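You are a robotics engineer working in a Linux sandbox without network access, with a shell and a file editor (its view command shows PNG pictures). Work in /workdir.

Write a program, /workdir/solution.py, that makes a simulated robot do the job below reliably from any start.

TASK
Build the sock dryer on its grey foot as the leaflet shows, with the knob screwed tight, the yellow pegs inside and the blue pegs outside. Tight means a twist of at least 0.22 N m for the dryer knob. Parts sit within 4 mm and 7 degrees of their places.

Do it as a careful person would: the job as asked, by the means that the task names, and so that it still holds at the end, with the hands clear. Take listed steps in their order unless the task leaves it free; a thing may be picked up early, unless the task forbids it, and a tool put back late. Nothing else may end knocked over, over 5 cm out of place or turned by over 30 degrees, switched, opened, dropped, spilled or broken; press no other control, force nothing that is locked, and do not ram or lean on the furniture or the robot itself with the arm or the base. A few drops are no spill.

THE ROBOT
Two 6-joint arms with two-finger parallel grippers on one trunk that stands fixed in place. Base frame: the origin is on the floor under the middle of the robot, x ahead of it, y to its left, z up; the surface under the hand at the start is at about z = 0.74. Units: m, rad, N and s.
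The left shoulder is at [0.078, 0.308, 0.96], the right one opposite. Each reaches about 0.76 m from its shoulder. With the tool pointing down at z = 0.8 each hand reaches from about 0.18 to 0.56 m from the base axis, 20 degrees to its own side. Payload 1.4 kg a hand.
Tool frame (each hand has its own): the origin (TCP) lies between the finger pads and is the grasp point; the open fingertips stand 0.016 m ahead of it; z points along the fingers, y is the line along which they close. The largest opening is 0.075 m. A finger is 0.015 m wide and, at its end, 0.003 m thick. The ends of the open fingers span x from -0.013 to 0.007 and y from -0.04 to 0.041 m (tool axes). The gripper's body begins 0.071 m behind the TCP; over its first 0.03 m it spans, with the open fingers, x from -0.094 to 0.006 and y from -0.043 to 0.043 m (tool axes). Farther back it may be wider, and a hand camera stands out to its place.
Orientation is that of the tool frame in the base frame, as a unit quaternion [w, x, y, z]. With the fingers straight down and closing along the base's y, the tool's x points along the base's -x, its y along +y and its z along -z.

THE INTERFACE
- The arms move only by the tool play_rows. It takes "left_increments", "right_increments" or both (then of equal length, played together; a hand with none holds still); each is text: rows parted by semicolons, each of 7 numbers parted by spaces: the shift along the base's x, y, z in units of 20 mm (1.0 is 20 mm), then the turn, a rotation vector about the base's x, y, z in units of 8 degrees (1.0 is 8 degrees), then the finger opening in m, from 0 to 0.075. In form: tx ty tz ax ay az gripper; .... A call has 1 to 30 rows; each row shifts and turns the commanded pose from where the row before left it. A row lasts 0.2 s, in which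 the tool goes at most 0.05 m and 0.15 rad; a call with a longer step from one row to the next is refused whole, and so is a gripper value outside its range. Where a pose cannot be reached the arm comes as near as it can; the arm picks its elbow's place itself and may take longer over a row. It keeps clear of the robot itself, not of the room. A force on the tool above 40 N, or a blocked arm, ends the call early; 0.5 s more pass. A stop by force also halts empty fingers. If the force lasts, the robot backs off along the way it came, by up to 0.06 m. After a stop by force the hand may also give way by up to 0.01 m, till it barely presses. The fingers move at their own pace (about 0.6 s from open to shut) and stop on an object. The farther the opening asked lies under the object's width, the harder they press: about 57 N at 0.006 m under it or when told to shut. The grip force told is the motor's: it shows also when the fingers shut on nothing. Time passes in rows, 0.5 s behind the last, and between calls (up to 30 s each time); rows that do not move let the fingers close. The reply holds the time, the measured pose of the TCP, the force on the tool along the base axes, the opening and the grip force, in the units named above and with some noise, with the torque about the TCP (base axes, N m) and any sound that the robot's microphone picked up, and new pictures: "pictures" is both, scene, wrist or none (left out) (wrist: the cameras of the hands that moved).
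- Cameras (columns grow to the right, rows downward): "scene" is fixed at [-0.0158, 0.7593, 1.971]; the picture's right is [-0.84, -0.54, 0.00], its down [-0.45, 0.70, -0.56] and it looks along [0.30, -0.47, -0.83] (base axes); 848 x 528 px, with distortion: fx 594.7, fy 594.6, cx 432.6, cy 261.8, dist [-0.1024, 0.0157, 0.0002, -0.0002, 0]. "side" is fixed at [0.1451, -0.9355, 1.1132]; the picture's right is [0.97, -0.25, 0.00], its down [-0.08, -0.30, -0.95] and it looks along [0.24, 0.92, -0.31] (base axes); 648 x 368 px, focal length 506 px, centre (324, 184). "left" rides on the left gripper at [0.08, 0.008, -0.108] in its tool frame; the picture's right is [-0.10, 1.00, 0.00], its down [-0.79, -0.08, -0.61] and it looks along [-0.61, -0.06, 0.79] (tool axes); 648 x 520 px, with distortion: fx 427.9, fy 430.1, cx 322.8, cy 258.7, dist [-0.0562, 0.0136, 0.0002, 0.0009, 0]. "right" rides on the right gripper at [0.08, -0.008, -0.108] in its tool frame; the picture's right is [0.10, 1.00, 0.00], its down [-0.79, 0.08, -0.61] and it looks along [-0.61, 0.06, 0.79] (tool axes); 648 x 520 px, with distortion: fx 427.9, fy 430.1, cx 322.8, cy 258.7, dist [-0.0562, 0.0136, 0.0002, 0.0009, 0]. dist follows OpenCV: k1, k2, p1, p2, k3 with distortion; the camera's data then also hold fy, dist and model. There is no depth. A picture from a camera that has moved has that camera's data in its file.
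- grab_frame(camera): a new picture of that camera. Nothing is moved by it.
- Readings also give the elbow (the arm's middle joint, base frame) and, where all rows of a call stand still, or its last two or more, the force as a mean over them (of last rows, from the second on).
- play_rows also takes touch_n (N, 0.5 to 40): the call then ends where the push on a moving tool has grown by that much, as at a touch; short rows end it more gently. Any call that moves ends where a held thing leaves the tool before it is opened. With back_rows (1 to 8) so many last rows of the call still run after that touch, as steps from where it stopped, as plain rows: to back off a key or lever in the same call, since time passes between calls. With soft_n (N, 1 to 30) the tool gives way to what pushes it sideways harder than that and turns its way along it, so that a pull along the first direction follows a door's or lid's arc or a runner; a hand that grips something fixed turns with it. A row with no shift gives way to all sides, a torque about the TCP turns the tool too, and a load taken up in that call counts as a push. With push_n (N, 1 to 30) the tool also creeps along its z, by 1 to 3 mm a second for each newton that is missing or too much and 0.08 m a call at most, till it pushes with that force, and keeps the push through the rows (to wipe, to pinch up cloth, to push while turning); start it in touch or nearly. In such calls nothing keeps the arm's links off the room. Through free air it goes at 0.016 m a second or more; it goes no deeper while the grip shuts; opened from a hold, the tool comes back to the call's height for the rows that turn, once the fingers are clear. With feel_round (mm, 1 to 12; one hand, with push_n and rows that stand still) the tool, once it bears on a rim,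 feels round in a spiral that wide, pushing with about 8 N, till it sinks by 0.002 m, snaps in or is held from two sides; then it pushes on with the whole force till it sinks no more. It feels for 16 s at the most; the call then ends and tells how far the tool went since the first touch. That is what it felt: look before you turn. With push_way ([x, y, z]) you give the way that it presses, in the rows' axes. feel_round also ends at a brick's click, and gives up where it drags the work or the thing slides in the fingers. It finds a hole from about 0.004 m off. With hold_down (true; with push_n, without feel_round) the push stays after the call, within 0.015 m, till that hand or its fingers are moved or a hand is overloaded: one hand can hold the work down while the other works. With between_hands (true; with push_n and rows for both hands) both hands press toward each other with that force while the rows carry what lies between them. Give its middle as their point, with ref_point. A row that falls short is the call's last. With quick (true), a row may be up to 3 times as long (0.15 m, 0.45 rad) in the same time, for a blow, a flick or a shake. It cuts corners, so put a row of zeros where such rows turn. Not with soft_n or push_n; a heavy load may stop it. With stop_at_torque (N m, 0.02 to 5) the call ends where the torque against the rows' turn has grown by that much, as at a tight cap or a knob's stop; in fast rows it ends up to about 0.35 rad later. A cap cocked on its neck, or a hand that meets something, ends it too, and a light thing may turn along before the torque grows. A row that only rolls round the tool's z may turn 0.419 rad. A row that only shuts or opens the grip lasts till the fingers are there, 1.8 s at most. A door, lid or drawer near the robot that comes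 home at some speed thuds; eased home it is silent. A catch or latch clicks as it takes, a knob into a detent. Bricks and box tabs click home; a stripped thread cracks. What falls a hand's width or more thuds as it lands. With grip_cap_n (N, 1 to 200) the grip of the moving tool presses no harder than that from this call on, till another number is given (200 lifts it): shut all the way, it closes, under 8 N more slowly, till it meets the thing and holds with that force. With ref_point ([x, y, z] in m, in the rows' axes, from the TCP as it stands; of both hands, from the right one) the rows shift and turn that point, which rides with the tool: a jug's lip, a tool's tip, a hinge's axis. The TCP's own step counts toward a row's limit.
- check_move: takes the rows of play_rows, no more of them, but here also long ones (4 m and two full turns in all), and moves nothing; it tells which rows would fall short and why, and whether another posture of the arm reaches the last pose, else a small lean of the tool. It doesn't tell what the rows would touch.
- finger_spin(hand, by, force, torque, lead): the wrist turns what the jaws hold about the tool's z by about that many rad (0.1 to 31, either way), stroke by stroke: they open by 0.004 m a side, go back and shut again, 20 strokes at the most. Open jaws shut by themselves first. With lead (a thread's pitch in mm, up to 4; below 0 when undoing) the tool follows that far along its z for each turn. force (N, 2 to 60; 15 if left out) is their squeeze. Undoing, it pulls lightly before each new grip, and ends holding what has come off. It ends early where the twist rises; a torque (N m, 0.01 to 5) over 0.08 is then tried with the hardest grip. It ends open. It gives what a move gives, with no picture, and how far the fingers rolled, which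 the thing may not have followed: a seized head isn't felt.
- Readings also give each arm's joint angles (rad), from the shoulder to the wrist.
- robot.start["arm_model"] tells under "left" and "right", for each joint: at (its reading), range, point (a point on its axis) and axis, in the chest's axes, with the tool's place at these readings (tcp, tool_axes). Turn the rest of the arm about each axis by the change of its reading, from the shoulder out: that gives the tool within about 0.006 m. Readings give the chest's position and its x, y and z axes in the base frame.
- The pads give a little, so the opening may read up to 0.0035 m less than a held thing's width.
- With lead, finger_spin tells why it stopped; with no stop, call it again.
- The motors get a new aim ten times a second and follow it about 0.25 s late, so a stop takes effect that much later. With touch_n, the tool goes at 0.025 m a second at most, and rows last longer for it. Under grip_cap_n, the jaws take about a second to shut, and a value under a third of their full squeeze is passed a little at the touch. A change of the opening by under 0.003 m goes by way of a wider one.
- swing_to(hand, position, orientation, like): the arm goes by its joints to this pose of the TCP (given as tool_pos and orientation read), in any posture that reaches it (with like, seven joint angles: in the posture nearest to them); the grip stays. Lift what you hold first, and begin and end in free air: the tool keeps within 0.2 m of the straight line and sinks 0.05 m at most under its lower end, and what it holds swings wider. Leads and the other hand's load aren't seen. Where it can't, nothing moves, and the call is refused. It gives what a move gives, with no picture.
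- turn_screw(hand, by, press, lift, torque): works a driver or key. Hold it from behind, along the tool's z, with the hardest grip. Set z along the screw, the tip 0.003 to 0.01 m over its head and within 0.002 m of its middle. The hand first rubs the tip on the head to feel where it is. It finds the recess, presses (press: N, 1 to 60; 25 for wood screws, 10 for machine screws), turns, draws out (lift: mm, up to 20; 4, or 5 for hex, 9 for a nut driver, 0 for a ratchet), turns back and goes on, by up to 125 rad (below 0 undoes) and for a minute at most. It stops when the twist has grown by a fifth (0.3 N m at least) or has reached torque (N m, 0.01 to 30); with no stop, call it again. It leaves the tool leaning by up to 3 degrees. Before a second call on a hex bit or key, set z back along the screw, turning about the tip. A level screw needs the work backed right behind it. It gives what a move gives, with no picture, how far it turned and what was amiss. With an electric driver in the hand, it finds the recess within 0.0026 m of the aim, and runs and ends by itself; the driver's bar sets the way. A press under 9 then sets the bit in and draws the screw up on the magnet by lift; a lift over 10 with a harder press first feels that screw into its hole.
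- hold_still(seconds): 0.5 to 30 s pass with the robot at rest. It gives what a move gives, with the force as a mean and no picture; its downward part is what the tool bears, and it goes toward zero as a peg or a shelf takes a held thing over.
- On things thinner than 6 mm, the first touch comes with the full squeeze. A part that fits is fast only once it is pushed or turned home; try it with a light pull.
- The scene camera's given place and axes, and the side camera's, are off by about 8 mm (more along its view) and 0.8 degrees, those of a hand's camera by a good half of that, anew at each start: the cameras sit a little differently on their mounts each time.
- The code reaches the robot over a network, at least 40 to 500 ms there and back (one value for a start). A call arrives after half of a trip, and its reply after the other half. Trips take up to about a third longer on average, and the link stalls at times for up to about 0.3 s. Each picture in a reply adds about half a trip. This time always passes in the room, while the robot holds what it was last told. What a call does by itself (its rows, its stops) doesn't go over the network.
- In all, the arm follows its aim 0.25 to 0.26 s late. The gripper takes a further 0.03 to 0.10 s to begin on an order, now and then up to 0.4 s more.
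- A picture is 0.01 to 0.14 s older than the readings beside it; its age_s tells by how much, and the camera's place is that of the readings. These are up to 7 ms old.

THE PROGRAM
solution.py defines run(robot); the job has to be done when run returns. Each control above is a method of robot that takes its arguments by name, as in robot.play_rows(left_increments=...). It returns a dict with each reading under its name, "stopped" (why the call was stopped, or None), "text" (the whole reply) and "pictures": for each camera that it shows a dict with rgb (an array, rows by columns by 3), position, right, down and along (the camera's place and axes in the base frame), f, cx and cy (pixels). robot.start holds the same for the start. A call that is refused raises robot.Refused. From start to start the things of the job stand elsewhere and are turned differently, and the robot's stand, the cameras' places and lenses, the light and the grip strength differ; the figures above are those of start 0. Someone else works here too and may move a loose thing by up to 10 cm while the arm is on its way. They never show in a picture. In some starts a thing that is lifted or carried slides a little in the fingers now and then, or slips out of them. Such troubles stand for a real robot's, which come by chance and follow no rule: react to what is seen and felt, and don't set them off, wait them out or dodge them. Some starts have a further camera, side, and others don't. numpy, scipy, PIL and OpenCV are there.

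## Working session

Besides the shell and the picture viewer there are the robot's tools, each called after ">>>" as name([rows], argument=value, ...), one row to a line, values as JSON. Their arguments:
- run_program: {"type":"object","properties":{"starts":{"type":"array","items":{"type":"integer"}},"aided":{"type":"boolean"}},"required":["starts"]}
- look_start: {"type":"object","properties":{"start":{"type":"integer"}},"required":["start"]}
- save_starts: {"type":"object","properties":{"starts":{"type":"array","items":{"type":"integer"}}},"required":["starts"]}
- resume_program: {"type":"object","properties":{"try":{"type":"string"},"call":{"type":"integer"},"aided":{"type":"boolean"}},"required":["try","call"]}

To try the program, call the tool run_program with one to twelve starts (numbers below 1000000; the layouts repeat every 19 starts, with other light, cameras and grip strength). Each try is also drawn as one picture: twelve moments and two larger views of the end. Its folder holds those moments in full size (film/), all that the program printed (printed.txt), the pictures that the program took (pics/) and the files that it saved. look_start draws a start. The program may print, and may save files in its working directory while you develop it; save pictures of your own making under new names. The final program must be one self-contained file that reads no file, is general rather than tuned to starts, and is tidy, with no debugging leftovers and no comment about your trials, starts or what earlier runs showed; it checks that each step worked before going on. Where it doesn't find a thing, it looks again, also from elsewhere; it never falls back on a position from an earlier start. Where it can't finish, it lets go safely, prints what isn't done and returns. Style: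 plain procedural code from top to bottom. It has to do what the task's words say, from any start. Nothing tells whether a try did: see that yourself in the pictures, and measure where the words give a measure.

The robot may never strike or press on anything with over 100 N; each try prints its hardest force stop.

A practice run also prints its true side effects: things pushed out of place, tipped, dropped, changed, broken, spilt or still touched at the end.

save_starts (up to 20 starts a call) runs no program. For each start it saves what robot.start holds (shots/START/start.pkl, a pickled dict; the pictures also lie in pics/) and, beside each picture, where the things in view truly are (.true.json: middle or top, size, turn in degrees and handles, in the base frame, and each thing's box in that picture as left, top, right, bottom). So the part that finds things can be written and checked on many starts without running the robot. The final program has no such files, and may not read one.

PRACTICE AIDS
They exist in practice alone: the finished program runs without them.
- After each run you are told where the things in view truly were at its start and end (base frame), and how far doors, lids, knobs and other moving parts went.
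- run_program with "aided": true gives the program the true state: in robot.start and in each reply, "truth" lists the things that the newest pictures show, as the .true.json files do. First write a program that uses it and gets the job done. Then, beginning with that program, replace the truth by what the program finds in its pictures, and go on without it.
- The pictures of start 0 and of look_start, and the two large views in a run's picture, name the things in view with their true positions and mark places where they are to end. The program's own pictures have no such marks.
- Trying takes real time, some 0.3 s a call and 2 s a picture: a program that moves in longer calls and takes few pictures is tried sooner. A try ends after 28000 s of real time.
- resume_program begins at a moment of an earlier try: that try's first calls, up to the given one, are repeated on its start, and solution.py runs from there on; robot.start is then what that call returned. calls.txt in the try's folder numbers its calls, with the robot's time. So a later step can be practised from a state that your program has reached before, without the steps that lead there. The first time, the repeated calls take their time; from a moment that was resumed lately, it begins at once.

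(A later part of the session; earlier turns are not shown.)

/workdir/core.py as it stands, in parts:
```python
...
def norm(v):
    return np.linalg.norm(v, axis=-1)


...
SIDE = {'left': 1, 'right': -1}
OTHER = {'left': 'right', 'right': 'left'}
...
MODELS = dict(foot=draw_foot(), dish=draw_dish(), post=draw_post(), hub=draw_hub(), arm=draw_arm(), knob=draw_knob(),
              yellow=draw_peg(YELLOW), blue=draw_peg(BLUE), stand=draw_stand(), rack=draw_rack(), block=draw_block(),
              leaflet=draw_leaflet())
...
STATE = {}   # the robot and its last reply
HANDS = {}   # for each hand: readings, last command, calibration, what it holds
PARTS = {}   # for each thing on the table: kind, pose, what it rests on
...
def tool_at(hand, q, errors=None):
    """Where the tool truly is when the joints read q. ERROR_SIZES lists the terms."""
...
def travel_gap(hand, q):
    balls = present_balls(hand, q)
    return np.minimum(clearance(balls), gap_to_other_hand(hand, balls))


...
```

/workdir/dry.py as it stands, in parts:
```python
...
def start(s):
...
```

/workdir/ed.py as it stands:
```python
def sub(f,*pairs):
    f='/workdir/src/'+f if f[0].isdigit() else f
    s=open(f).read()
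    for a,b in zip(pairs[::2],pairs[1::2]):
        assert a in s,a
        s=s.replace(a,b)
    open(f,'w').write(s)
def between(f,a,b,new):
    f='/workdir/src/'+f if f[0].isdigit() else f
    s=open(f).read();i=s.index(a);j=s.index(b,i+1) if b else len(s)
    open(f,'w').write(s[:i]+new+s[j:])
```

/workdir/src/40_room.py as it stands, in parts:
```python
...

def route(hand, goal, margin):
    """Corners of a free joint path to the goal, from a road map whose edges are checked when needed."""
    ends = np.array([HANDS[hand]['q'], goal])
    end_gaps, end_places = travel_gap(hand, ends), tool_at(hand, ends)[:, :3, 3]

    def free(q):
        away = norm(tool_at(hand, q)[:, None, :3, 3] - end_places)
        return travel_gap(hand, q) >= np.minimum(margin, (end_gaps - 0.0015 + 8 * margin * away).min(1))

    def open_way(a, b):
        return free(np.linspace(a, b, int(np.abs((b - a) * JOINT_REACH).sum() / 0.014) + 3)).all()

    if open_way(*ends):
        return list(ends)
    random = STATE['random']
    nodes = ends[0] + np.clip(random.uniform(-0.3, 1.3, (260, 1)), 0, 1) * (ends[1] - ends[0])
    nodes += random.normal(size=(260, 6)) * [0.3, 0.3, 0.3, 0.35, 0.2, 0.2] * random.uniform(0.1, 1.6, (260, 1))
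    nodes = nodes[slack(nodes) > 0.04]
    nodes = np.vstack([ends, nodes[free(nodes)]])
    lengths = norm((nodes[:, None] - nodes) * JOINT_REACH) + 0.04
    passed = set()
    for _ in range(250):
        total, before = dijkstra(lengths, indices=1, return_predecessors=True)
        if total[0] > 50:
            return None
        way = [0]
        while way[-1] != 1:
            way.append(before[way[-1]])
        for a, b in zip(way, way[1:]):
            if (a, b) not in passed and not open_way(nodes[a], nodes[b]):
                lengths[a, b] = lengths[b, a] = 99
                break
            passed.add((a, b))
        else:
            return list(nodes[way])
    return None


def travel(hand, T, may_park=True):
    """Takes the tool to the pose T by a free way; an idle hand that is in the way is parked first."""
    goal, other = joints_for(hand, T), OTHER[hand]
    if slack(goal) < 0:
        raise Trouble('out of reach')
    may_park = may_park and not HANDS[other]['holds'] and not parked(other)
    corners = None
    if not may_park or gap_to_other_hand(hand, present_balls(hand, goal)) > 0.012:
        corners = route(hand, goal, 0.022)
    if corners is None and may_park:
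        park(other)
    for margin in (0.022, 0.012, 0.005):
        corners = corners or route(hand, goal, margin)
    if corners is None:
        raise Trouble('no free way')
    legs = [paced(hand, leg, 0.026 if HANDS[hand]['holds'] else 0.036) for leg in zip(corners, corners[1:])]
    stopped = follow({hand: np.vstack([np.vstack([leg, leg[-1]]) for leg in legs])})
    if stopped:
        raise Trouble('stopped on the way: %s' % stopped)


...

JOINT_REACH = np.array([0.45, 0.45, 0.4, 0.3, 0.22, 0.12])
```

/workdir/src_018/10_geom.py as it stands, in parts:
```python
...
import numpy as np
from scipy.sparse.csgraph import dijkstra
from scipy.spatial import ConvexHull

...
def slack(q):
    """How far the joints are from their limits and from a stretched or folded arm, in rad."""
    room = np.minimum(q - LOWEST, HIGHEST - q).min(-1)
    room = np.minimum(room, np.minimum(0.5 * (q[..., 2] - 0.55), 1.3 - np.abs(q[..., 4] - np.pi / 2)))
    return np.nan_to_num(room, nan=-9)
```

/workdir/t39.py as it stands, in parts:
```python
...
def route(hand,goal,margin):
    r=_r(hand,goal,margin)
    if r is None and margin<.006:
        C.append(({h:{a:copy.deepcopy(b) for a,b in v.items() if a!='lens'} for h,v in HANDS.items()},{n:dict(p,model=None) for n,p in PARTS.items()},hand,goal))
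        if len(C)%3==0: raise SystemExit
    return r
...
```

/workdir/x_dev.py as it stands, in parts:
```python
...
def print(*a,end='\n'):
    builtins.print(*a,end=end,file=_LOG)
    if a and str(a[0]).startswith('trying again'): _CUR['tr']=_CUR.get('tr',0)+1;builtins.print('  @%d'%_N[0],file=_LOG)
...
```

```bash
cd /workdir && cat src/80_job.py
```

```text
# ---------------------------------------------------------------- making room

BEST_SITE = np.array([0.295, 0.025])
DRYER_ROOM = make_model(TEAL, [MODELS['dish']['edges'][:, :14]], [(0, 0, 119, 0, 18, 33), (0, 0, 70, 0, 0, 18), (0, 0, 12, 0, 33, 232)])
DRYER_BLOCKS = np.vstack([DRYER_ROOM['blocks'], np.array([0, 0, 121, 0, 215, 225]) * MM])
SMALL = ('arm', 'hub', 'knob')


def way_gap(name, sites):
    """For each site, the gap between a thing and the foot on its way there, and between it and the dish there."""
    foot, part = PARTS['foot']['T'][:3, 3], PARTS[name]
    ways = shift(foot + np.linspace(0, 1, 9)[:, None, None] * (sites - foot))
    gaps = gap_to(load_balls('foot', ways), part['model'], part['T'])
    balls = stuffing(DRYER_ROOM)
    return np.where(gaps[1:].min(0) < gaps[0] - 0.001, gaps[1:].min(0), 0.05), gap_to((sites[:, None] + balls[:, :3], balls[:, 3]), part['model'], part['T'])


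def choose_site():
    """Where the dryer is built: both hands must reach its top, and the dish needs room."""
    sites = np.mgrid[0.29:0.4:0.01, -0.04:0.14:0.01, TABLE:TABLE + 0.5].reshape(3, -1).T
    costs = norm((sites[:, :2] - BEST_SITE) * [60, 30])
    for name, part in PARTS.items():
        if name != 'foot' and part['on'] is None:
            way, room = way_gap(name, sites)
            if part['kind'] in SMALL:
                costs += 0.5 * ((way < 0.012) | (room < 0.022))
            else:
                costs += 400 * np.maximum(0.012 - way, 0) + (name != 'dish') * 400 * np.maximum(0.014 - room, 0)
    return sites[costs.argmin()]


def with_dryer(site):
    return np.vstack([ROOM, DRYER_BLOCKS + [site[0], site[1], 0, 0, TABLE, TABLE]])


def within_reach(name, room):
    costs = grips(PARTS[name]['kind'])['firm']
    return any((np.isfinite(taking_costs(hand, name, PARTS[name]['T'], costs, room=room))).sum() > 3 for hand in SIDE)


def free_spots(name, pose, turning):
    """Poses like this one on free spots of the table, well clear of the dryer and of the foot's way; the best first."""
    part, site, random = PARTS[name], STATE['site'], STATE['random']
    centres, radii = load_balls(name, pose)
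    places = random.uniform([0.26, -0.48, 0], [0.55, 0.5, 0], (900, 3)) + UP * (TABLE - (centres[:, 2] - radii).min())
    spots = shift(places) @ turn(2, random.normal(0, turning, len(places))) @ shift(carry(pose, part['model']['middle']) * [-1, -1, 0]) @ pose
    balls = load_balls(name, spots)
    gap = np.min([clearance(balls, [name], ROOM[1:]), gap_to(balls, DRYER_ROOM, shift(site))] +
                 [gap_to(balls, MODELS['foot'], shift(p)) for p in np.linspace(PARTS['foot']['T'][:3, 3], site, 5)], 0)
    liking = 4 * norm((places - middle_of(part))[:, :2]) + 3 * np.maximum(places[:, 0] - 0.42, 0) + 60 * (0.05 - gap) + 9 * (gap < 0.02)
    return spots[np.argsort(liking)[:min((gap > 0.02).sum(), 50)]]


def move_aside(name):
    """Lays a small part on a free spot."""
    part, table = PARTS[name], grips(PARTS[name]['kind'])
    spots = free_spots(name, part['T'], 1.2)
    best = (np.inf, None, None, None)
    for hand in SIDE:
        costs = taking_costs(hand, name, part['T'], table['cost'] + part['failed'])
        for rank, spot in enumerate(spots):
            if costs.min() + 0.03 * rank < best[0]:
                total = taking_costs(hand, name, spot, costs, 60, with_dryer(STATE['site'])) + 0.03 * rank
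                best = min(best, (total.min(), hand, total.argmin(), spot), key=lambda b: b[0])
    _, hand, number, spot = best
    if hand is None:
        raise Trouble('no way to move the ' + name)
    print('aside', name, hand, '%.1f' % _)  # DEBUG
    take_up(hand, name, number)
    set_down(hand, spot)


def set_down(hand, spot):
    H = HANDS[hand]
    name = H['holds']
    travel(hand, shift(UP * 0.035) @ spot @ inv(H['grasp']))
    slide_to(hand, shift(UP * 0.006) @ spot @ inv(H['grasp']))
    press(hand, [shift(-UP * 0.003) @ spot @ inv(H['grasp'])], [NONE])
    let_go(hand, 'loose', back=STANDOFF)
    PARTS[name]['failed'] = 0
    note(name, spot, [])
    locate(take_picture(hand), name)


def put_away(hand):
    """Lays down what a hand holds: in a pose in which it rests, or else as it is held."""
    H = HANDS[hand]
    part = PARTS[H['holds']]
    rests = (AS_LAID_OUT.get(part['kind'], []) + FALLEN.get(part['kind'], []))[::4]
    for poses in (rests, [part['T']]):
        spots = np.array([T for on, T, _ in part['homes'] if on is None] + [T for pose in poses for T in free_spots(H['holds'], pose, 3)] + [EYE])
        at = spots @ inv(H['grasp'])
        costs = stance_costs(hand, np.stack([at, at @ shift(-UP * STANDOFF), shift(UP * 0.04) @ at], 1), np.full(len(at), H['held_width'] + 0.01),
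                             4 * norm(spots[:, :3, 3] - part['T'][:3, 3]), [H['holds']])
        if np.isfinite(costs.min()):
            return set_down(hand, spots[costs.argmin()])
    raise Trouble('no place to lay the %s down' % H['holds'])


def slide_foot(site):
    """The foot is too heavy to lift; it is drawn over the table by its boss, and turned square to the robot."""
    table, start = grips('foot'), PARTS['foot']['T']
    goal = shift(site) @ turn(2, heading(start) - wrap(heading(start), np.pi / 2))
    best = (np.inf, None, None)
    for hand in SIDE:
        costs = table['cost'] + table['placing'] + 0.2 * (hand == 'right') + PARTS['foot']['failed']
        for share in (0, 0.5, 1):
            costs = taking_costs(hand, 'foot', blend(start, goal, share), costs, 600)
        best = min(best, (costs.min(), hand, costs.argmin()), key=lambda b: b[0])
    _, hand, number = best
    if hand is None:
        raise Trouble('cannot reach the foot')
    take(hand, 'foot', number)
    target = goal @ inv(HANDS[hand]['grasp'])
    if gap_to_other_hand(hand, gripper_balls(target, OPEN)) < 0.045:
        park(OTHER[hand])
    upright, lead = tool(hand), lead_for(hand, UP * 6.0, middle_of(PARTS['foot']))
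    for _ in range(40):
        now = error_about(upright[:3, 3], tool(hand), upright) * [1, 1, 0, 0, 0, 1]
        miss = error_about(upright[:3, 3], target, upright) * [1, 1, 0, 0, 0, 1] - now
        if norm(miss[:3]) < 0.0055 and abs(miss[5]) < 3 * DEG or norm(STATE['reply'][hand + '_ft_force']) > 26:
            break
        share = min(1, 0.016 / (norm(miss[:3]) + 1e-9), 0.2 / (abs(miss[5]) + 1e-9))
        step = shift(upright[:3, 3]) @ delta(now + share * miss) @ shift(-upright[:3, 3]) @ upright
        aims = np.linspace(HANDS[hand]['q'], joints_for(hand, step), 4)[[1, 2, 3, 3]] + lead
        if send({hand: links(hand, aims)[3]}):
            break
        lead = aims[-1] - HANDS[hand]['q']
    let_go(hand, 'loose', back=STANDOFF)
    T = PARTS['foot']['T']
    note('foot', shift([*T[:2, 3], TABLE]) @ turn(2, heading(T)), [])
    set_opening(hand, OPEN)
    locate(look(hand), 'foot')


def make_room():
    """One move toward a clear site with the foot on it."""
    if holder():
        return put_away(holder())
    if missing():
        search([], STATE['lost_at'])
    if 'foot' not in PARTS:
        raise Trouble('cannot find the foot')
    site, foot = STATE.setdefault('site', choose_site()), PARTS['foot']['T']
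    placed = norm(foot[:3, 3] - site) < 0.012 and abs(wrap(heading(foot), np.pi / 2)) < 7 * DEG
    small = [name for name, part in PARTS.items() if part['kind'] in SMALL]
    for name in small:
        way, room = way_gap(name, (foot[:3, 3] if placed else site)[None])
        if way[0] < 0.012 or room[0] < (0.012 if placed else 0.022):
            return move_aside(name)
    if not placed:
        return slide_foot(site)
    for name in small:
        if not PARTS[name].get('reach_checked'):
            PARTS[name]['reach_checked'] = True
            if not within_reach(name, with_dryer(site)) and within_reach(name, ROOM):
                return move_aside(name)
    STATE['room_made'] = True


# ---------------------------------------------------------------- the job

ORDER = ('dish', 'post', 'hub', 'arm', 'knob', 'yellow', 'blue')


def holder():
    return next((hand for hand in SIDE if HANDS[hand]['holds']), None)


def fetch(kind):
    """Takes up the part of this kind that is easiest to fit."""
    loose = [name for name in names_of(kind) if PARTS[name]['state'] == 'loose']
    if not loose:
        search([], STATE['lost_at'])
        raise Trouble('no %s at hand' % kind)
    goals = goals_for(kind)
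    cost, hand, number, _, name = min([(*plan_direct(name, goals), name) for name in loose], key=lambda p: p[0])
    for other in loose if cost > 3.5 else []:
        cost, hand, number, name = min((cost, hand, number, name), (*plan_hand_over(other, goals), other), key=lambda p: p[0])
        if np.isfinite(cost):
            break
    if hand is None:
        return move_aside(loose[STATE['random'].integers(len(loose))])
    print('take', name, hand, '%.1f' % cost)  # DEBUG
    take_up(hand, name, number)


def check_seat(pic, name):
    """Makes sure by sight that a part which has been let go sits in its place."""
    part = PARTS[name]
    allowed = 0.012 if name == 'knob' else 0.0035 if part['kind'] in HEADS else 0.0055
    height = lowest_seen(pic, name, allowed)
    if np.isinf(height):
        lose(name)
        find_dryer()
        look_for(name, part)
        raise Trouble('the %s was not seen in its place' % name)
    if height > allowed:
        part.update(state='loose', T=part['T'] @ shift(UP * height))
        raise Trouble('the %s is not home' % name)


def fit_one(kind):
    """Fits one more part of this kind, going on from whatever a hand holds."""
    if holder() and PARTS[HANDS[holder()]['holds']]['kind'] != kind:
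        return put_away(holder())
    if not holder():
        return fetch(kind)
    hand = holder()
    place = choose_place(hand)
    if place is None:
        hand = hand_over(hand, goals_for(kind))
        place = choose_place(hand)
    if place is None:
        raise Trouble('cannot reach the place of the ' + kind)
    on, seat = place
    name = HANDS[hand]['holds']
    put_in(hand, on, seat)
    PARTS[name]['place'] = place
    let_go(hand, 'fitted', on)
    set_pose(name, PARTS[on]['T'] @ seat)
    check_seat(take_picture(hand), name)


def inspect():
    """A last look at the finished dryer; a peg that has left its place is fitted again."""
    find_dryer()
    pegs = fitted('yellow') + fitted('blue')
    pic = picture_of(np.array([middle_of(PARTS[name]) + UP * 0.026 for name in pegs]), 0.26, 0.36, pegs)
    for name in pegs:
        check_seat(pic, name)
    for hand in SIDE:
        park(hand)
    STATE['inspected'] = True


# ---------------------------------------------------------------- when something goes wrong

def back_off(hand):
    """Draws a hand out of a tight place: a held thing goes up, empty fingers open a little and go back."""
    H = HANDS[hand]
    place, H['place'] = H['place'], None
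    if H['holds'] and place:
        draw_out(hand, *place)
    if not H['holds'] and H['opening'] == 0 and H['width'] > 0.004:
        relax(hand, H['width'] + 0.01)
    for _ in range(3):
        ways = [shift(UP * 0.025) @ tool(hand)] + [tool(hand) @ shift(-UP * 0.03)] * (not H['holds'])
        ways = [T for T in ways if slack(joints_for(hand, T)) > 0]
        if ways and clearance(present_balls(hand, H['q'])) < 0.006:
            slide_to(hand, max(ways, key=lambda T: clearance(gripper_balls(T, H['width']))), 0.008, free=False)


def look_for(name, part):
    """Looks for a part that has left the fingers, first in the holes that it came from or was going to."""
    for on, T, seat in part['homes']:
        if on in PARTS and norm(carry(T, part['model']['middle']) - STATE['lost_at']) < 0.09:
            T = T if seat is None else PARTS[on]['T'] @ seat
            pic = picture_of(carry(T, part['model']['edges'][::3, :3]), 0.2, 0.32, [on])
            found = track(pic, part['model'], T, [0.004] * 3 + [0.03] * 3, 0.01)
            if found['score'] > 0.6 and found['count'] > 15:
                add_part(name, part['kind'], found['T'], on)
                PARTS[name]['homes'] = part['homes']
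                if seat is not None:
                    PARTS[name].update(place=(on, seat), state='fitted')
                    if lowest_seen(pic, name, 0.0035) > (0.012 if name == 'knob' else 0.0035):
                        PARTS[name]['state'] = 'loose'
                return
    search([], STATE['lost_at'])


def recover(troubles):
    """After a trouble: the hands back off, what is lost is looked for, and a grip that keeps failing is given up."""
    slipped = [(hand, H['holds'], PARTS[H['holds']]) for hand, H in HANDS.items() if has_slipped(hand)]
    for hand, name, _ in slipped:
        HANDS[hand]['holds'] = None
        lose(name)
    for hand in SIDE:
        back_off(hand)
    for _, name, part in slipped:
        look_for(name, part)
    for hand in free_hands() if troubles > 1 else []:
        park(hand)
    if holder() and troubles % 4 == 0:
        put_away(holder())


def attempt_to(action, *arguments, tries=1):
    """Runs an action till it goes through; tells whether it did."""
    for _ in range(tries):
        try:
            action(*arguments)
            return True
        except Exception as trouble:
            print('trying again:', trouble)
            if not isinstance(trouble, Trouble): print(traceback.format_exc())  # DEBUG
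    return False


def lower_and_open(hand):
    """The last resort for a held thing: it goes straight down till it touches something, and is let go there."""
    fall = (load_balls(HANDS[hand]['holds'], PARTS[HANDS[hand]['holds']]['T'])[0][:, 2] - TABLE).min()
    follow({hand: straight(hand, shift(-UP * fall) @ tool(hand))[1:]}, free=False, touch_n=6)
    let_go(hand, 'loose')


def withdraw():
    """Leaves both hands empty and clear of everything."""
    attempt_to(recover, 1, tries=2)
    for hand in SIDE:
        if HANDS[hand]['holds']:
            attempt_to(lambda: HANDS[hand]['holds'] and put_away(hand), tries=3) or attempt_to(lower_and_open, hand)
    for hand in [*SIDE, *SIDE]:
        attempt_to(park, hand)


# ---------------------------------------------------------------- the whole job

def open_steps():
    """The steps of the leaflet that are still open, in their order: name, function, arguments."""
    steps = [] if STATE.get('room_made') else [('the foot', make_room)]
    for kind in ORDER:
        steps += [('%s %d' % (kind, k + 1), fit_one, kind) for k in range(len(fitted(kind)), WANTED[kind])]
        if kind == 'knob' and 'twist' not in PARTS.get('knob', {}):
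            steps.append(('tightening the knob', tighten))
    return steps + ([] if STATE.get('inspected') else [('the last look', inspect)])


def build():
    """Works on the open steps in their order, till none is left or one of them keeps failing."""
    rounds, troubles = {}, {}
    while open_steps():
        name, *step = open_steps()[0]
        rounds[name] = rounds.get(name, 0) + 1
        if rounds[name] > 30 or troubles.get(name, 0) > 11:
            return
        if not attempt_to(*step):
            troubles[name] = troubles.get(name, 0) + 1
            attempt_to(recover, troubles[name], tries=3)


def run(robot):
    set_up(robot)
    if attempt_to(survey, robot):
        build()
    withdraw()
    left = [step[0] for step in open_steps()]
    print('Not done: ' + ', '.join(left) if left else 'The sock dryer is built.')
```

```bash
cd /workdir && cat src/50_find.py; cat x_dev.py
```

```text
# ---------------------------------------------------------------- finding things

CELL = 0.005
GRID = np.stack(np.meshgrid(np.arange(0.15, 0.84, CELL), np.arange(-0.64, 0.66, CELL), indexing='ij'), -1)
ROUGH = [0.04, 0.04, 0.025, 0.07, 0.07, 0.15]
FINE = [0.006, 0.006, 0.003, 0.012, 0.012, 0.12]
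FIXTURES = ('stand', 'rack', 'block', 'leaflet')


def lying(kind, pose, height):
    """A resting pose with the model's middle over the origin at this height (mm)."""
    return shift(UP * height * MM) @ pose @ shift(-MODELS[kind]['middle'])


def turns(count, period=2 * np.pi):
    return turn(2, np.arange(count) * period / count)


def either_way(poses):
    return [turn(2, yaw * DEG) @ T for T in poses for yaw in (0, 180)]


SQUARE = list(turns(8, np.pi / 2))
AS_LAID_OUT = dict(
    foot=SQUARE, dish=[EYE], hub=SQUARE, knob=[EYE], block=SQUARE, stand=either_way([EYE]), rack=[EYE], leaflet=[EYE],
    arm=either_way([lying('arm', turn(0, np.pi / 2), 9), lying('arm', turn(0, -np.pi / 2), 9),
                    lying('arm', turn(1, 11 * DEG), 6.4), lying('arm', EYE, 19.5)]))
FALLEN = dict(
    arm=either_way([lying('arm', turn(0, np.pi), 14.5)]), hub=[lying('hub', T @ turn(0, np.pi), 11) for T in SQUARE],
    knob=[lying('knob', turn(0, np.pi), 9.5)], post=either_way([lying('post', turn(1, np.pi / 2), 8)]),
    **{colour: either_way([lying(colour, turn(1, 92.5 * DEG) @ turn(2, np.pi / 2), 5.9), lying(colour, turn(1, 83 * DEG), 7.6)])
       for colour in ('yellow', 'blue')})
# What gives a kind away from above: colours, their height, and patches (x, y, hx, hy) of them; hy = 0 is a disc.
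CUES = dict(foot=([PLAIN], 0.018, [(0, 0, 66, 0)]), dish=([TEAL], 0.01, [(0, 0, 114, 0)]), hub=([TEAL], 0.014, [(0, 0, 28, 0)]),
            knob=([TEAL], 0.009, [(0, 0, 20, 0)]), block=([WOOD], 0.025, [(0, 0, 42, 0)]), arm=([PLAIN], 0.016, [(0, 0, 54, 9)]),
            stand=([YELLOW, BLUE], 0.075, [(*T[:2, 3] / MM, 11, 8) for T in STAND_PLACES]),
            rack=([WOOD], 0.014, [(0, s * 30, 90, 7) for s in (1, -1)]), leaflet=([PLAIN], 0.002, [(12, 0, 12, 213)]),
            post=([PLAIN], 0.012, [(0, 0, 100, 8)]), yellow=([YELLOW], 0.008, [(0, 0, 30, 7)]), blue=([BLUE], 0.008, [(0, 0, 30, 7)]))


def add_part(name, kind, T, on=None):
    PARTS[name] = dict(kind=kind, model=MODELS[kind], T=T, on=on, state='fixed' if kind in FIXTURES else 'loose', mark=None,
                       failed=0, homes=[])


def riders(name):
    return [other for other, part in PARTS.items() if part['on'] == name and part['state'] == 'loose']


def appearance(name):
    """The drawing to fit for a thing, and the things in it: the stand has its pegs' heads, the block its post."""
    part = PARTS[name]
    others = riders(name) if part['kind'] in ('stand', 'block') else []
    return joined(part['model'], [(HEADS.get(PARTS[o]['kind'], PARTS[o]['model']), inv(part['T']) @ PARTS[o]['T'])
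                                  for o in others]), [name, *others]


def as_laid_out(kind):
    if kind == 'leaflet':
        return dict(MODELS[kind], solids=[])
    if kind == 'stand':
        return joined(MODELS[kind], [(HEADS[colour], T) for colour, T in zip(STAND_PEGS, STAND_PLACES)])
    return joined(MODELS[kind], [(MODELS['post'], POST_IN_BLOCK)] if kind == 'block' else [])


def covers_for(pic, middle, size, leave_out=(), margin=0.8 * MM):
    """All that may hide a thing of this size from the camera."""
    eye = pic['T'][:3, 3]
    way = middle - eye
    covers = own_covers(pic) + [(gripper_solids(pic['other_width']), pic['other_tool'], 0.003)]
    for name, part in PARTS.items():
        to = middle_of(part) - eye
        along = np.clip(to @ way / (way @ way), 0, 1)
        if name not in leave_out and norm(to - along * way) < part['model']['size'] + size + 0.005:
            covers.append((part['model']['solids'], part['T'], margin))
    return covers


def from_above(pictures, colours, height):
    """How much of the colours the pictures show at each cell of the grid, and how often the cell was seen."""
    points = np.c_[GRID.reshape(-1, 2), np.full(GRID[..., 0].size, height)]
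    total, count = np.zeros(len(points)), np.zeros(len(points))
    for pic in pictures:
        covers = own_covers(pic, 3 * MM) + [(p['model']['solids'], p['T'], 0.008 if name == 'leaflet' else 0.003)
                                            for name, p in PARTS.items() if name != 'rack' and p['on'] != 'stand']
        uv, seen = in_view(pic, points, covers)
        total[seen] += np.max([colour_at(pic, colour, uv[seen]) for colour in colours], 0)
        count += seen
    return (total / np.maximum(count, 1)).reshape(GRID.shape[:2]), count.reshape(GRID.shape[:2])


def proposals(pictures, cue, level=TABLE):
    """Places where the pictures show the cue with other colours round it: (match, pose), the best first."""
    colours, height, patches = cue
    amount, count = from_above(pictures, colours, level + height)
    reach = int(max(np.hypot(abs(x) + hx, abs(y) + hy) for x, y, hx, hy in patches) * MM / CELL) + 8
    cells = np.stack(np.meshgrid(*[np.arange(-reach, reach + 1) * CELL] * 2, [0], indexing='ij'), -1)[:, :, 0]
    blocks = np.array([(*patch, -999, 999) for patch in patches]) * MM
    yaws = np.arange(-90, 90, 6) * DEG if patches[0][3] else np.zeros(1)
    seen = (count > 0).astype(np.float32)
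    matches = []
    for yaw in yaws:
        local = cells @ turn(2, yaw)[:3, :3]
        out = block_distance(blocks, local)
        inside, around = out < 0.001, (out > 0.007) & (out < 0.02 + 0.1 * height)
        if patches[0][3] > 100:
            around &= local[..., 0] < 0.015
        match = 0
        for sign, area in ((1, inside), (-1, around)):
            kernel = (area / area.sum()).astype(np.float32)
            known = cv2.filter2D(seen, -1, kernel, borderType=cv2.BORDER_CONSTANT)
            match = match + sign * cv2.filter2D(amount.astype(np.float32), -1, kernel, borderType=cv2.BORDER_CONSTANT) / (0.25 + 0.75 * known)
        matches.append(match)
    best, which = np.max(matches, 0), np.argmax(matches, 0)
    peaks = np.argwhere((best >= cv2.dilate(best, np.ones((7, 7), np.uint8))) & (best > 0.22))
    return sorted([(best[i, j], shift([*GRID[i, j], level]) @ turn(2, yaws[which[i, j]])) for i, j in peaks], key=lambda p: -p[0])


def range_to(pic, point):
    return norm(point - pic['T'][:3, 3])


def at_height(pic, T, point, height):
    """Slides a pose along the line of sight till its point (part frame) is at this height."""
    at = carry(T, point)
    way = at - pic['T'][:3, 3]
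    return shift(way * (height - at[2]) / min(way[2], -0.05)) @ T


def track(pic, model, guess, doubt, reach, leave_out=()):
    """Fits a drawing that is expected within reach (m) of the guess."""
    middle = carry(guess, model['middle'])
    covers = covers_for(pic, middle, model['size'] + reach, leave_out)
    best = scan(pic, model, [guess], int(min(reach * pic['f'] / range_to(pic, middle), 70)) + 2, covers)
    if not best:
        return dict(NO_FIT, T=guess)
    return fit(pic, model, guess, shift(middle), doubt, covers, best[0][1], (10, 8, 6, 4, 3, 2, 2) if reach > 0.02 else (6, 4, 3, 2, 2))


def best_views(pictures, model, T, leave_out=()):
    """The pictures that show a good share of the thing, the best first."""
    middle, points = carry(T, model['middle']), carry(T, model['edges'][::3, :3])
    shares = [in_view(pic, points, covers_for(pic, middle, model['size'], leave_out))[1].mean() for pic in pictures]
    order = np.argsort([range_to(pic, middle) - 0.6 * share for pic, share in zip(pictures, shares)])
    return [pictures[k] for k in order if shares[k] > 0.35]


def is_long(model):
    """Whether the thing's turn on the table is plain from its outline."""
    return (model['blocks'][:, 3] > 0).any() and model['size'] > 0.03


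def identify(pictures, model, place, rests, rough=False, leave_out=()):
    """Tries the resting poses at a place. Gives how well the pictures bear out the best, its pose and its fits."""
    views = best_views(pictures, model, place @ rests[0], leave_out)[:9 if rough else 4]
    doubt = ROUGH if rough else FINE
    best = (0, None, [])
    for pic in views[:2]:
        middle = carry(place @ rests[0], model['middle'])
        covers = covers_for(pic, middle, model['size'] + 0.02, leave_out)
        reach = int(min((0.04 if rough else 0.018) * pic['f'] / range_to(pic, middle), 60))
        swings = turn(2, np.arange(-15, 16, 5) * DEG) if len(rests) > 1 and is_long(model) else [EYE]
        tried = [(*hit, rest) for rest in rests for hit in scan(pic, model, place @ swings @ rest, reach, covers)[:1]]
        for _, T, rest in sorted(tried, key=lambda t: -t[0])[:4]:
            T = at_height(pic, T, model['middle'], carry(place @ rest, model['middle'])[2])
            first = fit(pic, model, T, shift(carry(T, model['middle'])), doubt, covers, None, (10, 8, 6, 4, 3, 2))
            if first['score'] < 0.35:
                continue
            base = first['T'] @ inv(rest)
            T = shift([*base[:2, 3], place[2, 3]]) @ turn(2, heading(base)) @ rest
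            fits = [(view, track(view, model, T, doubt, 0.05 if rough else 0.011, leave_out)) for view in views]
            support = sum(f['score'] * f['shown'] for _, f in fits) / (30 + sum(f['shown'] for _, f in fits))
            best = max(best, (support, T, fits), key=lambda b: b[0])
        if best[0] > 0.8:
            break
    return best


def note(name, T, fits, doubt=ON_TABLE):
    """Takes a thing's new place and lets its sightings count in the calibration."""
    set_pose(name, T)
    new_mark(name, doubt)
    for pic, found in fits:
        if found['score'] > 0.55 and found['count'] > 30:
            add_sighting(pic, PARTS[name]['mark'], found)


def names_of(kind):
    return [name for name, part in PARTS.items() if part['kind'] == kind]


def missing():
    return [kind for kind, wanted in WANTED.items() if len(names_of(kind)) < wanted and kind not in STATE['absent']]


def fitted(kind):
    return [name for name in names_of(kind) if PARTS[name]['state'] == 'fitted']


def forget(name):
    for other in [other for other, part in PARTS.items() if part['on'] == name]:
        forget(other)
    del PARTS[name]


def taken(model, T):
    """Whether a known thing fills the place of this one."""
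    balls = stuffing(model)
    return clearance((carry(T, balls[:, :3]), balls[:, 3])) < -0.007


def discover(pictures, kind, sure, first_time):
    """Adds the missing things of a kind. At first all lie as laid out; later they may have fallen, also into the dish."""
    rough = first_time and kind in ('foot', 'dish', 'stand')
    rests = AS_LAID_OUT.get(kind, []) + ([] if first_time else FALLEN.get(kind, []))
    groups = [[pic] for pic in pictures] if rough else [pictures]
    places = [p for group in groups for p in proposals(group, CUES[kind])[:10]]
    if kind in FALLEN and 'dish' in PARTS and not first_time:
        dish = PARTS['dish']['T']
        places += [p for p in proposals(pictures, CUES[kind], dish[2, 3] + 0.0032) if norm((p[1] - dish)[:2, 3]) < 0.11]
    doubtful = []
    for _, place in sorted(places, key=lambda p: -p[0])[:4 + 2 * WANTED[kind]] if rests else []:
        if kind in missing() and all(norm(middle_of(PARTS[o]) - place[:3, 3]) > 0.03 for o in names_of(kind)):
            found = identify(pictures, as_laid_out(kind), place, rests, rough)
            if found[0] > 0.65:
                enter(pictures, kind, found, rough)
            elif found[0] > sure:
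                doubtful.append(found)
    for found in sorted(doubtful, key=lambda f: -f[0]):
        enter(pictures, kind, found, rough)


def enter(pictures, kind, found, rough):
    _, T, fits = found
    if kind not in missing() or kind in FALLEN and taken(MODELS[kind], T):
        return
    name = kind if WANTED[kind] == 1 else next(kind + str(k) for k in range(9) if kind + str(k) not in PARTS)
    add_part(name, kind, T)
    note(name, T, [] if kind == 'leaflet' else fits)
    if kind == 'block':
        add_part('post', 'post', T @ POST_IN_BLOCK, on=name)
    if kind == 'stand':
        for k, (colour, place) in enumerate(zip(STAND_PEGS, STAND_PLACES)):
            add_part(colour + str(k), colour, T @ place, on=name)
    calibrate(8 if rough else 2)
    for pic in pictures:
        place_camera(pic)


# The large things come first: they calibrate the arms for the small ones.
WANTED = dict(foot=1, dish=1, stand=1, block=1, leaflet=1, hub=1, knob=1, rack=1, arm=4, post=1, yellow=4, blue=4)


def discover_all(pictures, sure, first_time):
    for kind in WANTED:
        if kind in missing():
            discover(pictures, kind, sure, first_time)


# ---------------------------------------------------------------- looking

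SURVEY = [((0.23, 0.38, 0.96), -70, 0), ((0.29, 0.17, 1.0), -30, -2), ((0.36, 0.16, 0.97), -15, 14),
          ((0.36, 0.42, 0.98), 5, 12), ((0.24, 0.22, 0.96), 70, 0)]


def share_seen(hand, T, points, leave_out):
    """The share of the points that the hand's camera would see from the tool pose T."""
    pic = dict(HANDS[hand]['lens'], tool=T, T=T @ HANDS[hand]['mount'], width=OPEN,
               other_tool=tool(OTHER[hand]), other_width=HANDS[OTHER[hand]]['width'])
    middle = points.mean(0)
    return in_view(pic, points, covers_for(pic, middle, norm(points - middle).max(), leave_out, 0.003))[1].mean()


def viewpoints(hand, points, near, far, leave_out=(), liking=lambda sight: -0.3 * sight[:, 2]):
    """Free poses for a look at the points, as (merit, share seen, hand, tool pose). liking judges lines of sight."""
    random, count, middle = STATE['random'], 1500, points.mean(0)
    R = pointing(np.zeros((count, 3)), random.uniform(-np.pi, np.pi, count), random.uniform(-30, 50, count) * DEG)
    R = R @ turn(0, random.normal(0, 0.15, count))
    rays = unit(np.c_[random.uniform(-0.12, 0.12, count), random.uniform(-0.35, 0.1, count), np.ones(count)])
    poses = shift(middle - carry(R @ HANDS[hand]['mount'] @ shift(rays * random.uniform(near, far, (count, 1))), np.zeros(3))) @ R
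    poses[0] = tool(hand)
    q = joints_for(hand, poses, 2)
    way = middle - (poses @ HANDS[hand]['mount'])[:, :3, 3]
    merit = liking(unit(way)) - 1.5 * norm(way) - 0.25 * norm((q - HANDS[hand]['q']) * JOINT_REACH) + np.minimum(slack(q), 0.25)
    order, best = np.argsort(-merit)[slack(q[np.argsort(-merit)]) > 0.08], []
    for first in range(0, len(order), 150):
        if len(best) < 30:
            some = order[first:first + 150]
            balls = arm_balls(hand, q[some], poses[some], OPEN)
            best += list(some[(clearance(balls) > 0.026) & (gap_to_other_hand(hand, balls) > 0.044)][:40])
    shares = [share_seen(hand, poses[k], points, leave_out) for k in best]
    return [(merit[k] + 2 * share, share, hand, poses[k]) for k, share in zip(best, shares)]


def free_hands():
    return [hand for hand in SIDE if not HANDS[hand]['holds']]


def picture_of(points, near=0.2, far=0.36, leave_out=(), **options):
    """Takes a picture of the points with the free hand that can see them best."""
    views = [(-9, 0, None, None)]
    for farther in (0, 0.08, 0.18):
        views += [view for hand in free_hands() for view in viewpoints(hand, points, near + farther / 2, far + farther, leave_out, **options)]
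        _, share, hand, T = max(views, key=lambda v: v[0])
        if share > 0.5:
            break
    if hand is None:
        raise Trouble('no place to look from')
    if norm(twist(inv(tool(hand)) @ T)) > 0.01:
        travel(hand, T)
    if HANDS[hand]['opening'] < OPEN:
        fingers(hand, OPEN)
    return take_picture(hand)


def next_to_see(pictures, kind, near, tried):
    """Points round the likeliest place of a missing thing: where its colour shows, or where no picture has looked."""
    colours, height, _ = CUES[kind]
    amount, count = from_above(pictures, colours, TABLE + height)
    points = np.dstack([GRID, np.full(count.shape, TABLE + height)])
    bare = clearance((points.reshape(-1, 1, 3) + UP * 0.004, np.zeros(1))).reshape(count.shape) > 0.004
    bare &= (GRID[..., 0] > 0.165) & (GRID[..., 0] < 0.76) & (np.abs(GRID[..., 1]) < 0.56)
    interest = cv2.GaussianBlur(bare * (amount * 5 + (count == 0)), (0, 0), 0.04 / CELL)
    interest *= 1 / (1 + (norm(GRID - near[:2]) / (0.6 if near[2] == 0 else 0.12)) ** 2)
    for place in tried:
        interest *= 1 - 0.9 * np.exp(-0.5 * (norm(GRID - place) / 0.06) ** 2)
    tried.append(GRID.reshape(-1, 2)[interest.argmax()])
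    return points[::3, ::3][(bare & (norm(GRID - tried[-1]) < 0.09))[::3, ::3]]


def search(pictures, near, first_time=False):
    """Looks from one place after another till all things are known."""
    tried = []
    for attempt in range(12):
        if pictures:
            discover_all(pictures, 0.65 if attempt < 3 else 0.55 if attempt < 7 else 0.47, first_time)
        if not missing():
            return
        try:
            pictures.append(picture_of(next_to_see(pictures, missing()[0], near, tried), 0.24, 0.4))
        except Trouble as trouble:
            print('looking elsewhere:', trouble)
    print('not found so far:', ', '.join(missing()))
    STATE['absent'] += [kind for kind in missing() if kind in ('rack', 'leaflet')]


def survey(robot):
    """Both hands look over the table from a few places high above it."""
    pictures = [take_picture(hand, robot.start['pictures'][hand]) for hand in SIDE]
    for position, yaw, lean in SURVEY:
        poses = {hand: pointing(np.multiply(position, [1, s, 1]), yaw * s * DEG, lean * DEG) for hand, s in SIDE.items()}
        follow({hand: paced(hand, straight(hand, poses[hand])) for hand in SIDE})
        pictures += [take_picture(hand) for hand in SIDE]
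    for hand in SIDE:
        own = [pic for pic in pictures if pic['hand'] == hand]
        learn_table_colour(hand, own)
        learn_mount(hand, own[:4])
        HANDS[hand]['lens'] = own[0]
    search([place_camera(pic) for pic in pictures], STATE['lost_at'], True)
import pickle,time,os,traceback,builtins
STOP=None
MAXCALLS=1400
VERBOSE=False
np.set_printoptions(precision=1,suppress=True,linewidth=200)
_TXT=open('texts.txt','w',buffering=1);_LOG=open('log.txt','w',buffering=1);_N=[0];_P=[0];_CUR={}
def print(*a,end='\n'):
    builtins.print(*a,end=end,file=_LOG)
    if a and str(a[0]).startswith('trying again'): _CUR['tr']=_CUR.get('tr',0)+1;builtins.print('  @%d'%_N[0],file=_LOG)
def say(*a): builtins.print(*a);print(*a)
class _Robot:
    def __init__(s,r): s.r=r;s.start=r.start;s.Refused=r.Refused
    def __getattr__(s,k):
        def f(**kw):
            _N[0]+=1;_CUR['n']=_CUR.get('n',0)+1
            if _CUR['n']>MAXCALLS: raise SystemExit('too many calls')
            r=getattr(s.r,k)(**kw)
            builtins.print(_N[0],k,{a:(b.count(';')+1 if 'incr' in a else b) for a,b in kw.items()},r.get('text','')[:1500].replace('\n',' | '),file=_TXT)
            if 'out of reach' in r.get('text',''): print('  [%d %s]'%(_N[0],r['text'].split('out of reach')[1].split('\n')[0][36:]))
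            if r.get('stopped'): print('  [%d stopped: %s]'%(_N[0],r['stopped']))
            for key in r:
                if 'sound' in key and r[key]: print('  [%d %s]'%(_N[0],r[key]))
            if r.get('truth'): _CUR['truth']=r['truth']
            return r
        return f
def _overlay():
    p=_CUR.pop('pic',None)
    if p is None: return
    pickle.dump(dict(pic={a:b for a,b in p.items() if a not in('layers','drawn','rgb','fits','snap')},fits=p.pop('fits',{}),snap=p.pop('snap',None)),open('f%04d.pkl'%p['n'],'wb'))
    im=cv2.resize((255*(p['rgb'][...,::-1]/255.)**0.75).astype(np.uint8),None,fx=2,fy=2,interpolation=cv2.INTER_CUBIC);t=''
    for key,(uv,cr,sc) in p.pop('drawn',{}).items():
        t+=' %s%d'%(key,sc*100)
        for u,c in zip(uv,cr): cv2.circle(im,tuple((((u+.5)*2-.5)*16).astype(int)),16,(0,200,255) if c else (0,0,255),-1,cv2.LINE_AA,4)
    im=im[::-1,::-1].copy();cv2.putText(im,'%d'%p['n']+t,(4,30),0,1,(0,255,255),2);cv2.imwrite('o%04d.jpg'%p['n'],im,[1,88])
_take=take_picture;_fit=fit;_OPEN=[]
def take_picture(hand,pic=None):
    while len(_OPEN)>1: _CUR['pic']=_OPEN.pop(0);_overlay()
    p=_take(hand,pic);p['n']=_N[0];_OPEN.append(p);_P[0]+=1
    p['snap']=({h:{a:b for a,b in v.items() if a not in('lens','prior')} for h,v in HANDS.items()},{n:dict(v,model=None,failed=0) for n,v in PARTS.items()})
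    return p
def fit(pic,model,guess,axes,doubt,covers,start=None,spans=(6,4,3,2,2)):
    f=_fit(pic,model,guess,axes,doubt,covers,start,spans)
    if f['count'] and any(pic is p for p in _OPEN):
        key=next((k for k,m in list(MODELS.items())+list(HEADS.items()) if np.array_equal(m['blocks'],model['blocks'])),'f')[:3]+('' if len(model['blocks'])!=2 or model['colour']!=PLAIN else '%d'%(carry(guess,model['middle'])[:2].sum()*25%10))
        _,_,uv,_,cr=outline(pic,model,f['T'],covers);old=pic.setdefault('fits',{}).get(key)
        if old is None or f['evidence']>old['evidence']:
            pic.setdefault('drawn',{})[key]=(uv,cr,f['match']);pic['fits'][key]=dict(T=f['T'],guess=guess,axes=axes,doubt=doubt,cov=covers,match=f['match'],score=f['score'],count=f['count'],evidence=f['evidence'],n=len(model['edges']))
    return f
def checkpoint(k):
    S={a:b for a,b in STATE.items() if a not in('robot','aligned','reply')};H={h:dict(v,lens={a:b for a,b in v['lens'].items() if a not in('layers','drawn','fits','snap')}) for h,v in HANDS.items()}
    pickle.dump((k,_N[0],S,H,{n:dict(p,model=None) for n,p in PARTS.items()}),open('cp%d.pkl'%_N[0],'wb'));print('== step',k,'call',_N[0],'pics',_P[0],'cpu %.0f'%time.process_time())
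_open=open_steps
def open_steps():
    s=_open();k=s[0][0] if s else 'end'
    if k!=_CUR.get('step') and 'lens' in HANDS['left']: _CUR['step']=k;checkpoint(k)
    if k==STOP: raise SystemExit('stop')
    return s
_run=run
def run(robot):
    try: _run(_Robot(robot))
    except BaseException as e:
        print(traceback.format_exc());say('ended:',repr(e)[:200])
    say('step',_CUR.get('step'),'calls',_N[0],'cpu %.0f'%time.process_time(),'troubles',_CUR.get('tr',0))
    while _OPEN: _CUR['pic']=_OPEN.pop(0);_overlay()
```

```bash
cd /workdir && cat > t40.py <<'EOF'
from dry import *
import time
b=start(1)
for fn in ('v/routes9.pkl','v/routes1.pkl'):
  for H,A,hand,goal in pickle.load(open(fn,'rb')):
    for h in SIDE: HANDS[h].update(H[h])
    PARTS.clear();PARTS.update({k:dict(p,model=MODELS[p['kind']]) for k,p in A.items()})
    ends=np.array([HANDS[hand]['q'],goal])
    out=[]
    for m in (0.022,0.012,0.005):
        t=time.process_time();r=core.route(hand,goal,m);out.append('%s %.1fs'%(None if r is None else '%d:%.2f'%(len(r),norm(np.diff(r,axis=0)*core.JOINT_REACH).sum()),time.process_time()-t))
    print(hand,HANDS[hand]['holds'],HANDS[OTHER[hand]]['holds'],np.round(ends,2).tolist(),(travel_gap(hand,ends)*1000).round(),(tool_at(hand,ends)[:,:3,3]*1000).round().tolist(),out)
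EOF
python t40.py; cat dry.py | head -80
```

```text
right None None [[1.3, 0.77, 1.76, -0.49, 2.06, -1.7], [-0.56, 0.79, 1.7, 1.17, 1.54, 0.05]] [28. 19.] [[326.0, 221.0, 899.0], [271.0, -424.0, 799.0]] ['None 3.8s', 'None 3.3s', 'None 3.7s']
right None None [[1.3, 0.77, 1.76, -0.49, 2.06, -1.7], [-0.55, 0.51, 2.08, 0.9, 1.55, 0.06]] [28. 29.] [[326.0, 221.0, 899.0], [238.0, -401.0, 804.0]] ['None 3.7s', 'None 3.6s', 'None 3.6s']
right arm1 None [[-0.54, 0.47, 2.16, 0.86, 1.55, 0.06], [1.2, 0.59, 1.59, 0.12, 2.19, 0.9]] [40. 32.] [[225.0, -392.0, 801.0], [325.0, 192.0, 916.0]] ['None 4.5s', 'None 4.3s', 'None 4.3s']
left hub None [[0.88, 0.43, 2.05, 0.66, 1.57, -0.13], [-0.25, 0.71, 1.6, 0.83, 1.57, 0.09]] [33. 35.] [[244.0, 85.0, 804.0], [419.0, 388.0, 799.0]] ['None 2.9s', '3:0.64 1.7s', 'None 2.5s']
left None None [[-0.71, 0.05, 1.81, 1.28, 1.57, -0.1], [1.16, 0.85, 1.32, 0.55, 1.25, -0.62]] [46. 13.] [[240.0, 460.0, 970.0], [239.0, -188.0, 813.0]] ['None 3.8s', 'None 3.4s', 'None 3.4s']
left None None [[-0.71, 0.05, 1.81, 1.28, 1.57, -0.1], [1.16, 0.85, 1.32, 0.55, 1.25, -0.62]] [46. 13.] [[240.0, 460.0, 970.0], [239.0, -188.0, 813.0]] ['None 3.8s', 'None 3.5s', '3:1.05 1.9s']
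right arm3 None [[0.48, 0.44, 2.04, 0.66, 1.57, 0.71], [0.74, 0.42, 1.7, 0.09, 0.46, 0.52]] [25. 31.] [[309.0, -136.0, 802.0], [282.0, 120.0, 1020.0]] ['4:0.65 1.9s', '4:0.56 2.3s', 'None 2.5s']
"""kinematic dry run: no vision, no contact"""
import sys,time,traceback,pickle,core
from du import *
import du
class Bot:
    Refused=RuntimeError
    def __init__(s): s.T={h:HOME[h].copy() for h in SIDE};s.w={h:OPEN for h in SIDE};s.n=0;s.rows=0;s.pics=0;s.low=9
    def reply(s):
        from scipy.spatial.transform import Rotation as R
        r=dict(stopped=None,text='')
        for h in SIDE:
            q=R.from_matrix(s.T[h][:3,:3]).as_quat();r.update({h+'_tool_pos':s.T[h][:3,3].copy(),h+'_orientation':np.r_[q[3],q[:3]],h+'_gripper_width':s.w[h],h+'_ft_force':np.zeros(3),h+'_torque':np.zeros(3),h+'_finger_force':50})
        return r
    def play_rows(s,**k):
        s.n+=1
        if s.n>2500: raise SystemExit('calls')
        for h in SIDE:
            if h+'_increments' in k:
                for row in k[h+'_increments'].split(';'):
                    row=np.array(row.split(),float);T=s.T[h];s.rows+=1
                    N=delta(np.r_[0,0,0,row[3:6]*8*DEG])@T;N[:3,3]=T[:3,3]+.02*row[:3];s.T[h]=N
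                    s.w[h]=row[6] if row[6]>0 else WIDTH.get(h,0)
                assert np.isfinite(joints(h,s.T[h])).all(),'unreachable aim'
        return dict(s.reply(),stopped='torque' if 'stop_at_torque' in k and s.n%3==0 or 'stop_at_torque' in k and s.n%7==0 else None)
WIDTH={}
def start(s):
    du.layout(s);b=Bot();STATE['robot']=b;core.STICTION[:]=1e-9
    st=pickle.load(open(f'shots/{s}/start.pkl','rb'))
    for h in SIDE: HANDS[h].update(sent=HOME[h].copy(),sag=np.zeros(6),lens=st['pictures'][h])
    take_reply(b.reply())
    extra=pickle.load(open('extra.pkl','rb')).get(s,{}) if os.path.exists('extra.pkl') else {}
    for k,T in extra.items(): add_part(k,k,T)
    if 'knob' not in PARTS:
        P=shift(np.random.default_rng(s).uniform([.25,-.1,TABLE],[.55,.4,TABLE+1e-9],(99,3)));add_part('knob','knob',P[0]);PARTS['knob']['T']=P[np.argmax(clearance(load_balls('knob',P),['knob'],ROOM[1:])>.03)]
    for a in names_of('arm'):
        if 'rack' not in PARTS and PARTS[a]['T'][2,2]>.995: add_part('rack','rack',shift([*middle_of(PARTS[a])[:2],TABLE])@turn(2,heading(PARTS[a]['T'])+np.pi/2))
    return b
def fake_picture(h,pic=None):
    STATE['robot'].pics+=1
    return place_camera(dict(HANDS[h]['lens'],hand=h,q=HANDS[h]['q'],width=HANDS[h]['width'],other_tool=tool(OTHER[h]),other_width=HANDS[OTHER[h]]['width']))
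_close=core.close_on
def close(hand,name,at,grip,width,*a): WIDTH[hand]=width-.001;_close(hand,name,at,grip,width,*a)
core.PLAY=0
core.take_picture=fake_picture;core.look=fake_picture;core.close_on=close
def loc(pic,name):
    p=PARTS[name]
    if p['kind']=='arm' and p['T'][2,2]>.995 and middle_of(p)[2]<TABLE+.017: note(name,shift([*middle_of(p)[:2],TABLE])@turn(2,heading(p['T']))@lying('arm',turn(1,11*DEG),6.4),[])
    return p['T']
core.locate=loc
core.lowest_seen=lambda *a:0;core.find_dryer=lambda:None;core.lean_on_knob=lambda *a:1;core.search=lambda *a,**k:None;core.traceback=traceback
core.see_held=lambda pic:dict(score=1,match=1,T=PARTS[HANDS[pic['hand']]['holds']]['T'])
core.observe=lambda pic,name,*a,**k:dict(score=1,match=1,count=99,T=PARTS[name]['T'])
core.align=lambda h,on,pic:on!='foot' or pic['hand']!=h
_t=core.tighten
def tight():
    WIDTH.update(left=.039,right=.039);_t()
core.tighten=tight
_e=core.enter_place;_lead=core.lead_for
core.lead_for=lambda *a:0*_lead(*a)
def ent(*a): _e(*a);return True
core.enter_place=ent
```

```bash
cd /workdir && cat > e5.py <<'EOF'
from ed import *
between('src/40_room.py','def route(hand, goal, margin):','def travel(hand, T, may_park=True):','''def route(hand, goal, margin):
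    """Corners of a free joint path to the goal, or None. Two trees of free ways grow from its ends till they meet."""
    ends = np.array([HANDS[hand]['q'], goal])
    end_gaps, end_places = travel_gap(hand, ends), tool_at(hand, ends)[:, :3, 3]

    def free_part(a, b):
        """The points from a toward b that can be reached, and whether b is among them."""
        way = np.linspace(a, b, int(np.abs((b - a) * JOINT_REACH).sum() / 0.014) + 3)
        for first in range(1, len(way), 16):
            q = way[first:first + 16]
            away = norm(tool_at(hand, q)[:, None, :3, 3] - end_places)
            free = travel_gap(hand, q) >= np.minimum(margin, (end_gaps - 0.0015 + 8 * margin * away).min(1))
            if not free.all():
                return way[:first + free.argmin()], False
        return way, True

    def grow(tree, target):
        nearest = min(tree, key=lambda way: norm((way[-1] - target) * JOINT_REACH))
        points, arrived = free_part(nearest[-1], target)
        branches = [[*nearest, q] for q in (points[::-6] if arrived else points[-2:0:-6])]
        tree += branches
        return branches[0] if branches else None, arrived

    if free_part(*ends)[1]:
        return list(ends)
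    random, trees = STATE['random'], [[[q]] for q in ends]
    targets = ends[0] + np.clip(random.uniform(-0.3, 1.3, (500, 1)), 0, 1) * (ends[1] - ends[0])
    targets += random.uniform(0, 1, (500, 1)) * (DRAWN_IN - targets) * [0, 1, 1, 0.5, 0.5, 0]
    targets += random.normal(size=(500, 6)) * [0.3, 0.3, 0.3, 0.35, 0.25, 0.3] * np.linspace(0.6, 2, 500)[:, None]
    for k, target in enumerate(targets[slack(targets) > 0.04]):
        out, _ = grow(trees[k % 2], target)
        back, met = grow(trees[1 - k % 2], out[-1]) if out else (None, False)
        if met:
            way = out + back[-2::-1]
            return cut_corners(way[::-1] if k % 2 else way, lambda a, b: free_part(a, b)[1])
    return None


def cut_corners(way, is_free):
    for _ in range(2):
        points = [q for a, b in zip(way, way[1:]) for q in np.linspace(b, a, 4, endpoint=False)[::-1]]
        ahead, way = np.ones(len(points), bool), [way[0]]
        first = 0
        while first < len(points):
            first = next((k for k in range(len(points) - 1, first, -1) if is_free(way[-1], points[k])), first) + 1
            way.append(points[first - 1])
        way.reverse()
    return way


''')
sub('src/40_room.py',"        ahead, way = np.ones(len(points), bool), [way[0]]\n        first = 0\n","        way, first = [way[0]], 0\n")
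sub('src/40_room.py',"\n\nJOINT_REACH = np.array([0.45, 0.45, 0.4, 0.3, 0.22, 0.12])\n","")
sub('src/40_room.py',"for hand, s in SIDE.items()}\n","for hand, s in SIDE.items()}\nJOINT_REACH = np.array([0.45, 0.45, 0.4, 0.3, 0.22, 0.12])\nDRAWN_IN = np.array([0, -0.15, 1.5, 1.0, 1.57, 0])   # joint angles that hold the hand high\n")
sub('src/10_geom.py',"from scipy.sparse.csgraph import dijkstra\n","")
EOF
python e5.py && tail -5 src/40_room.py && python build.py x_dev.py && python t40.py | cut -c1-20,200-
```

```text
def park(hand):
    if not parked(hand):
        travel(hand, HOME[hand], may_park=False)
2604 lines
right None None [[1.
right None None [[1.
right arm1 None [[-0
left hub None [[0.88
left None None [[-0.
left None None [[-0.
right arm3 None [[0.
```

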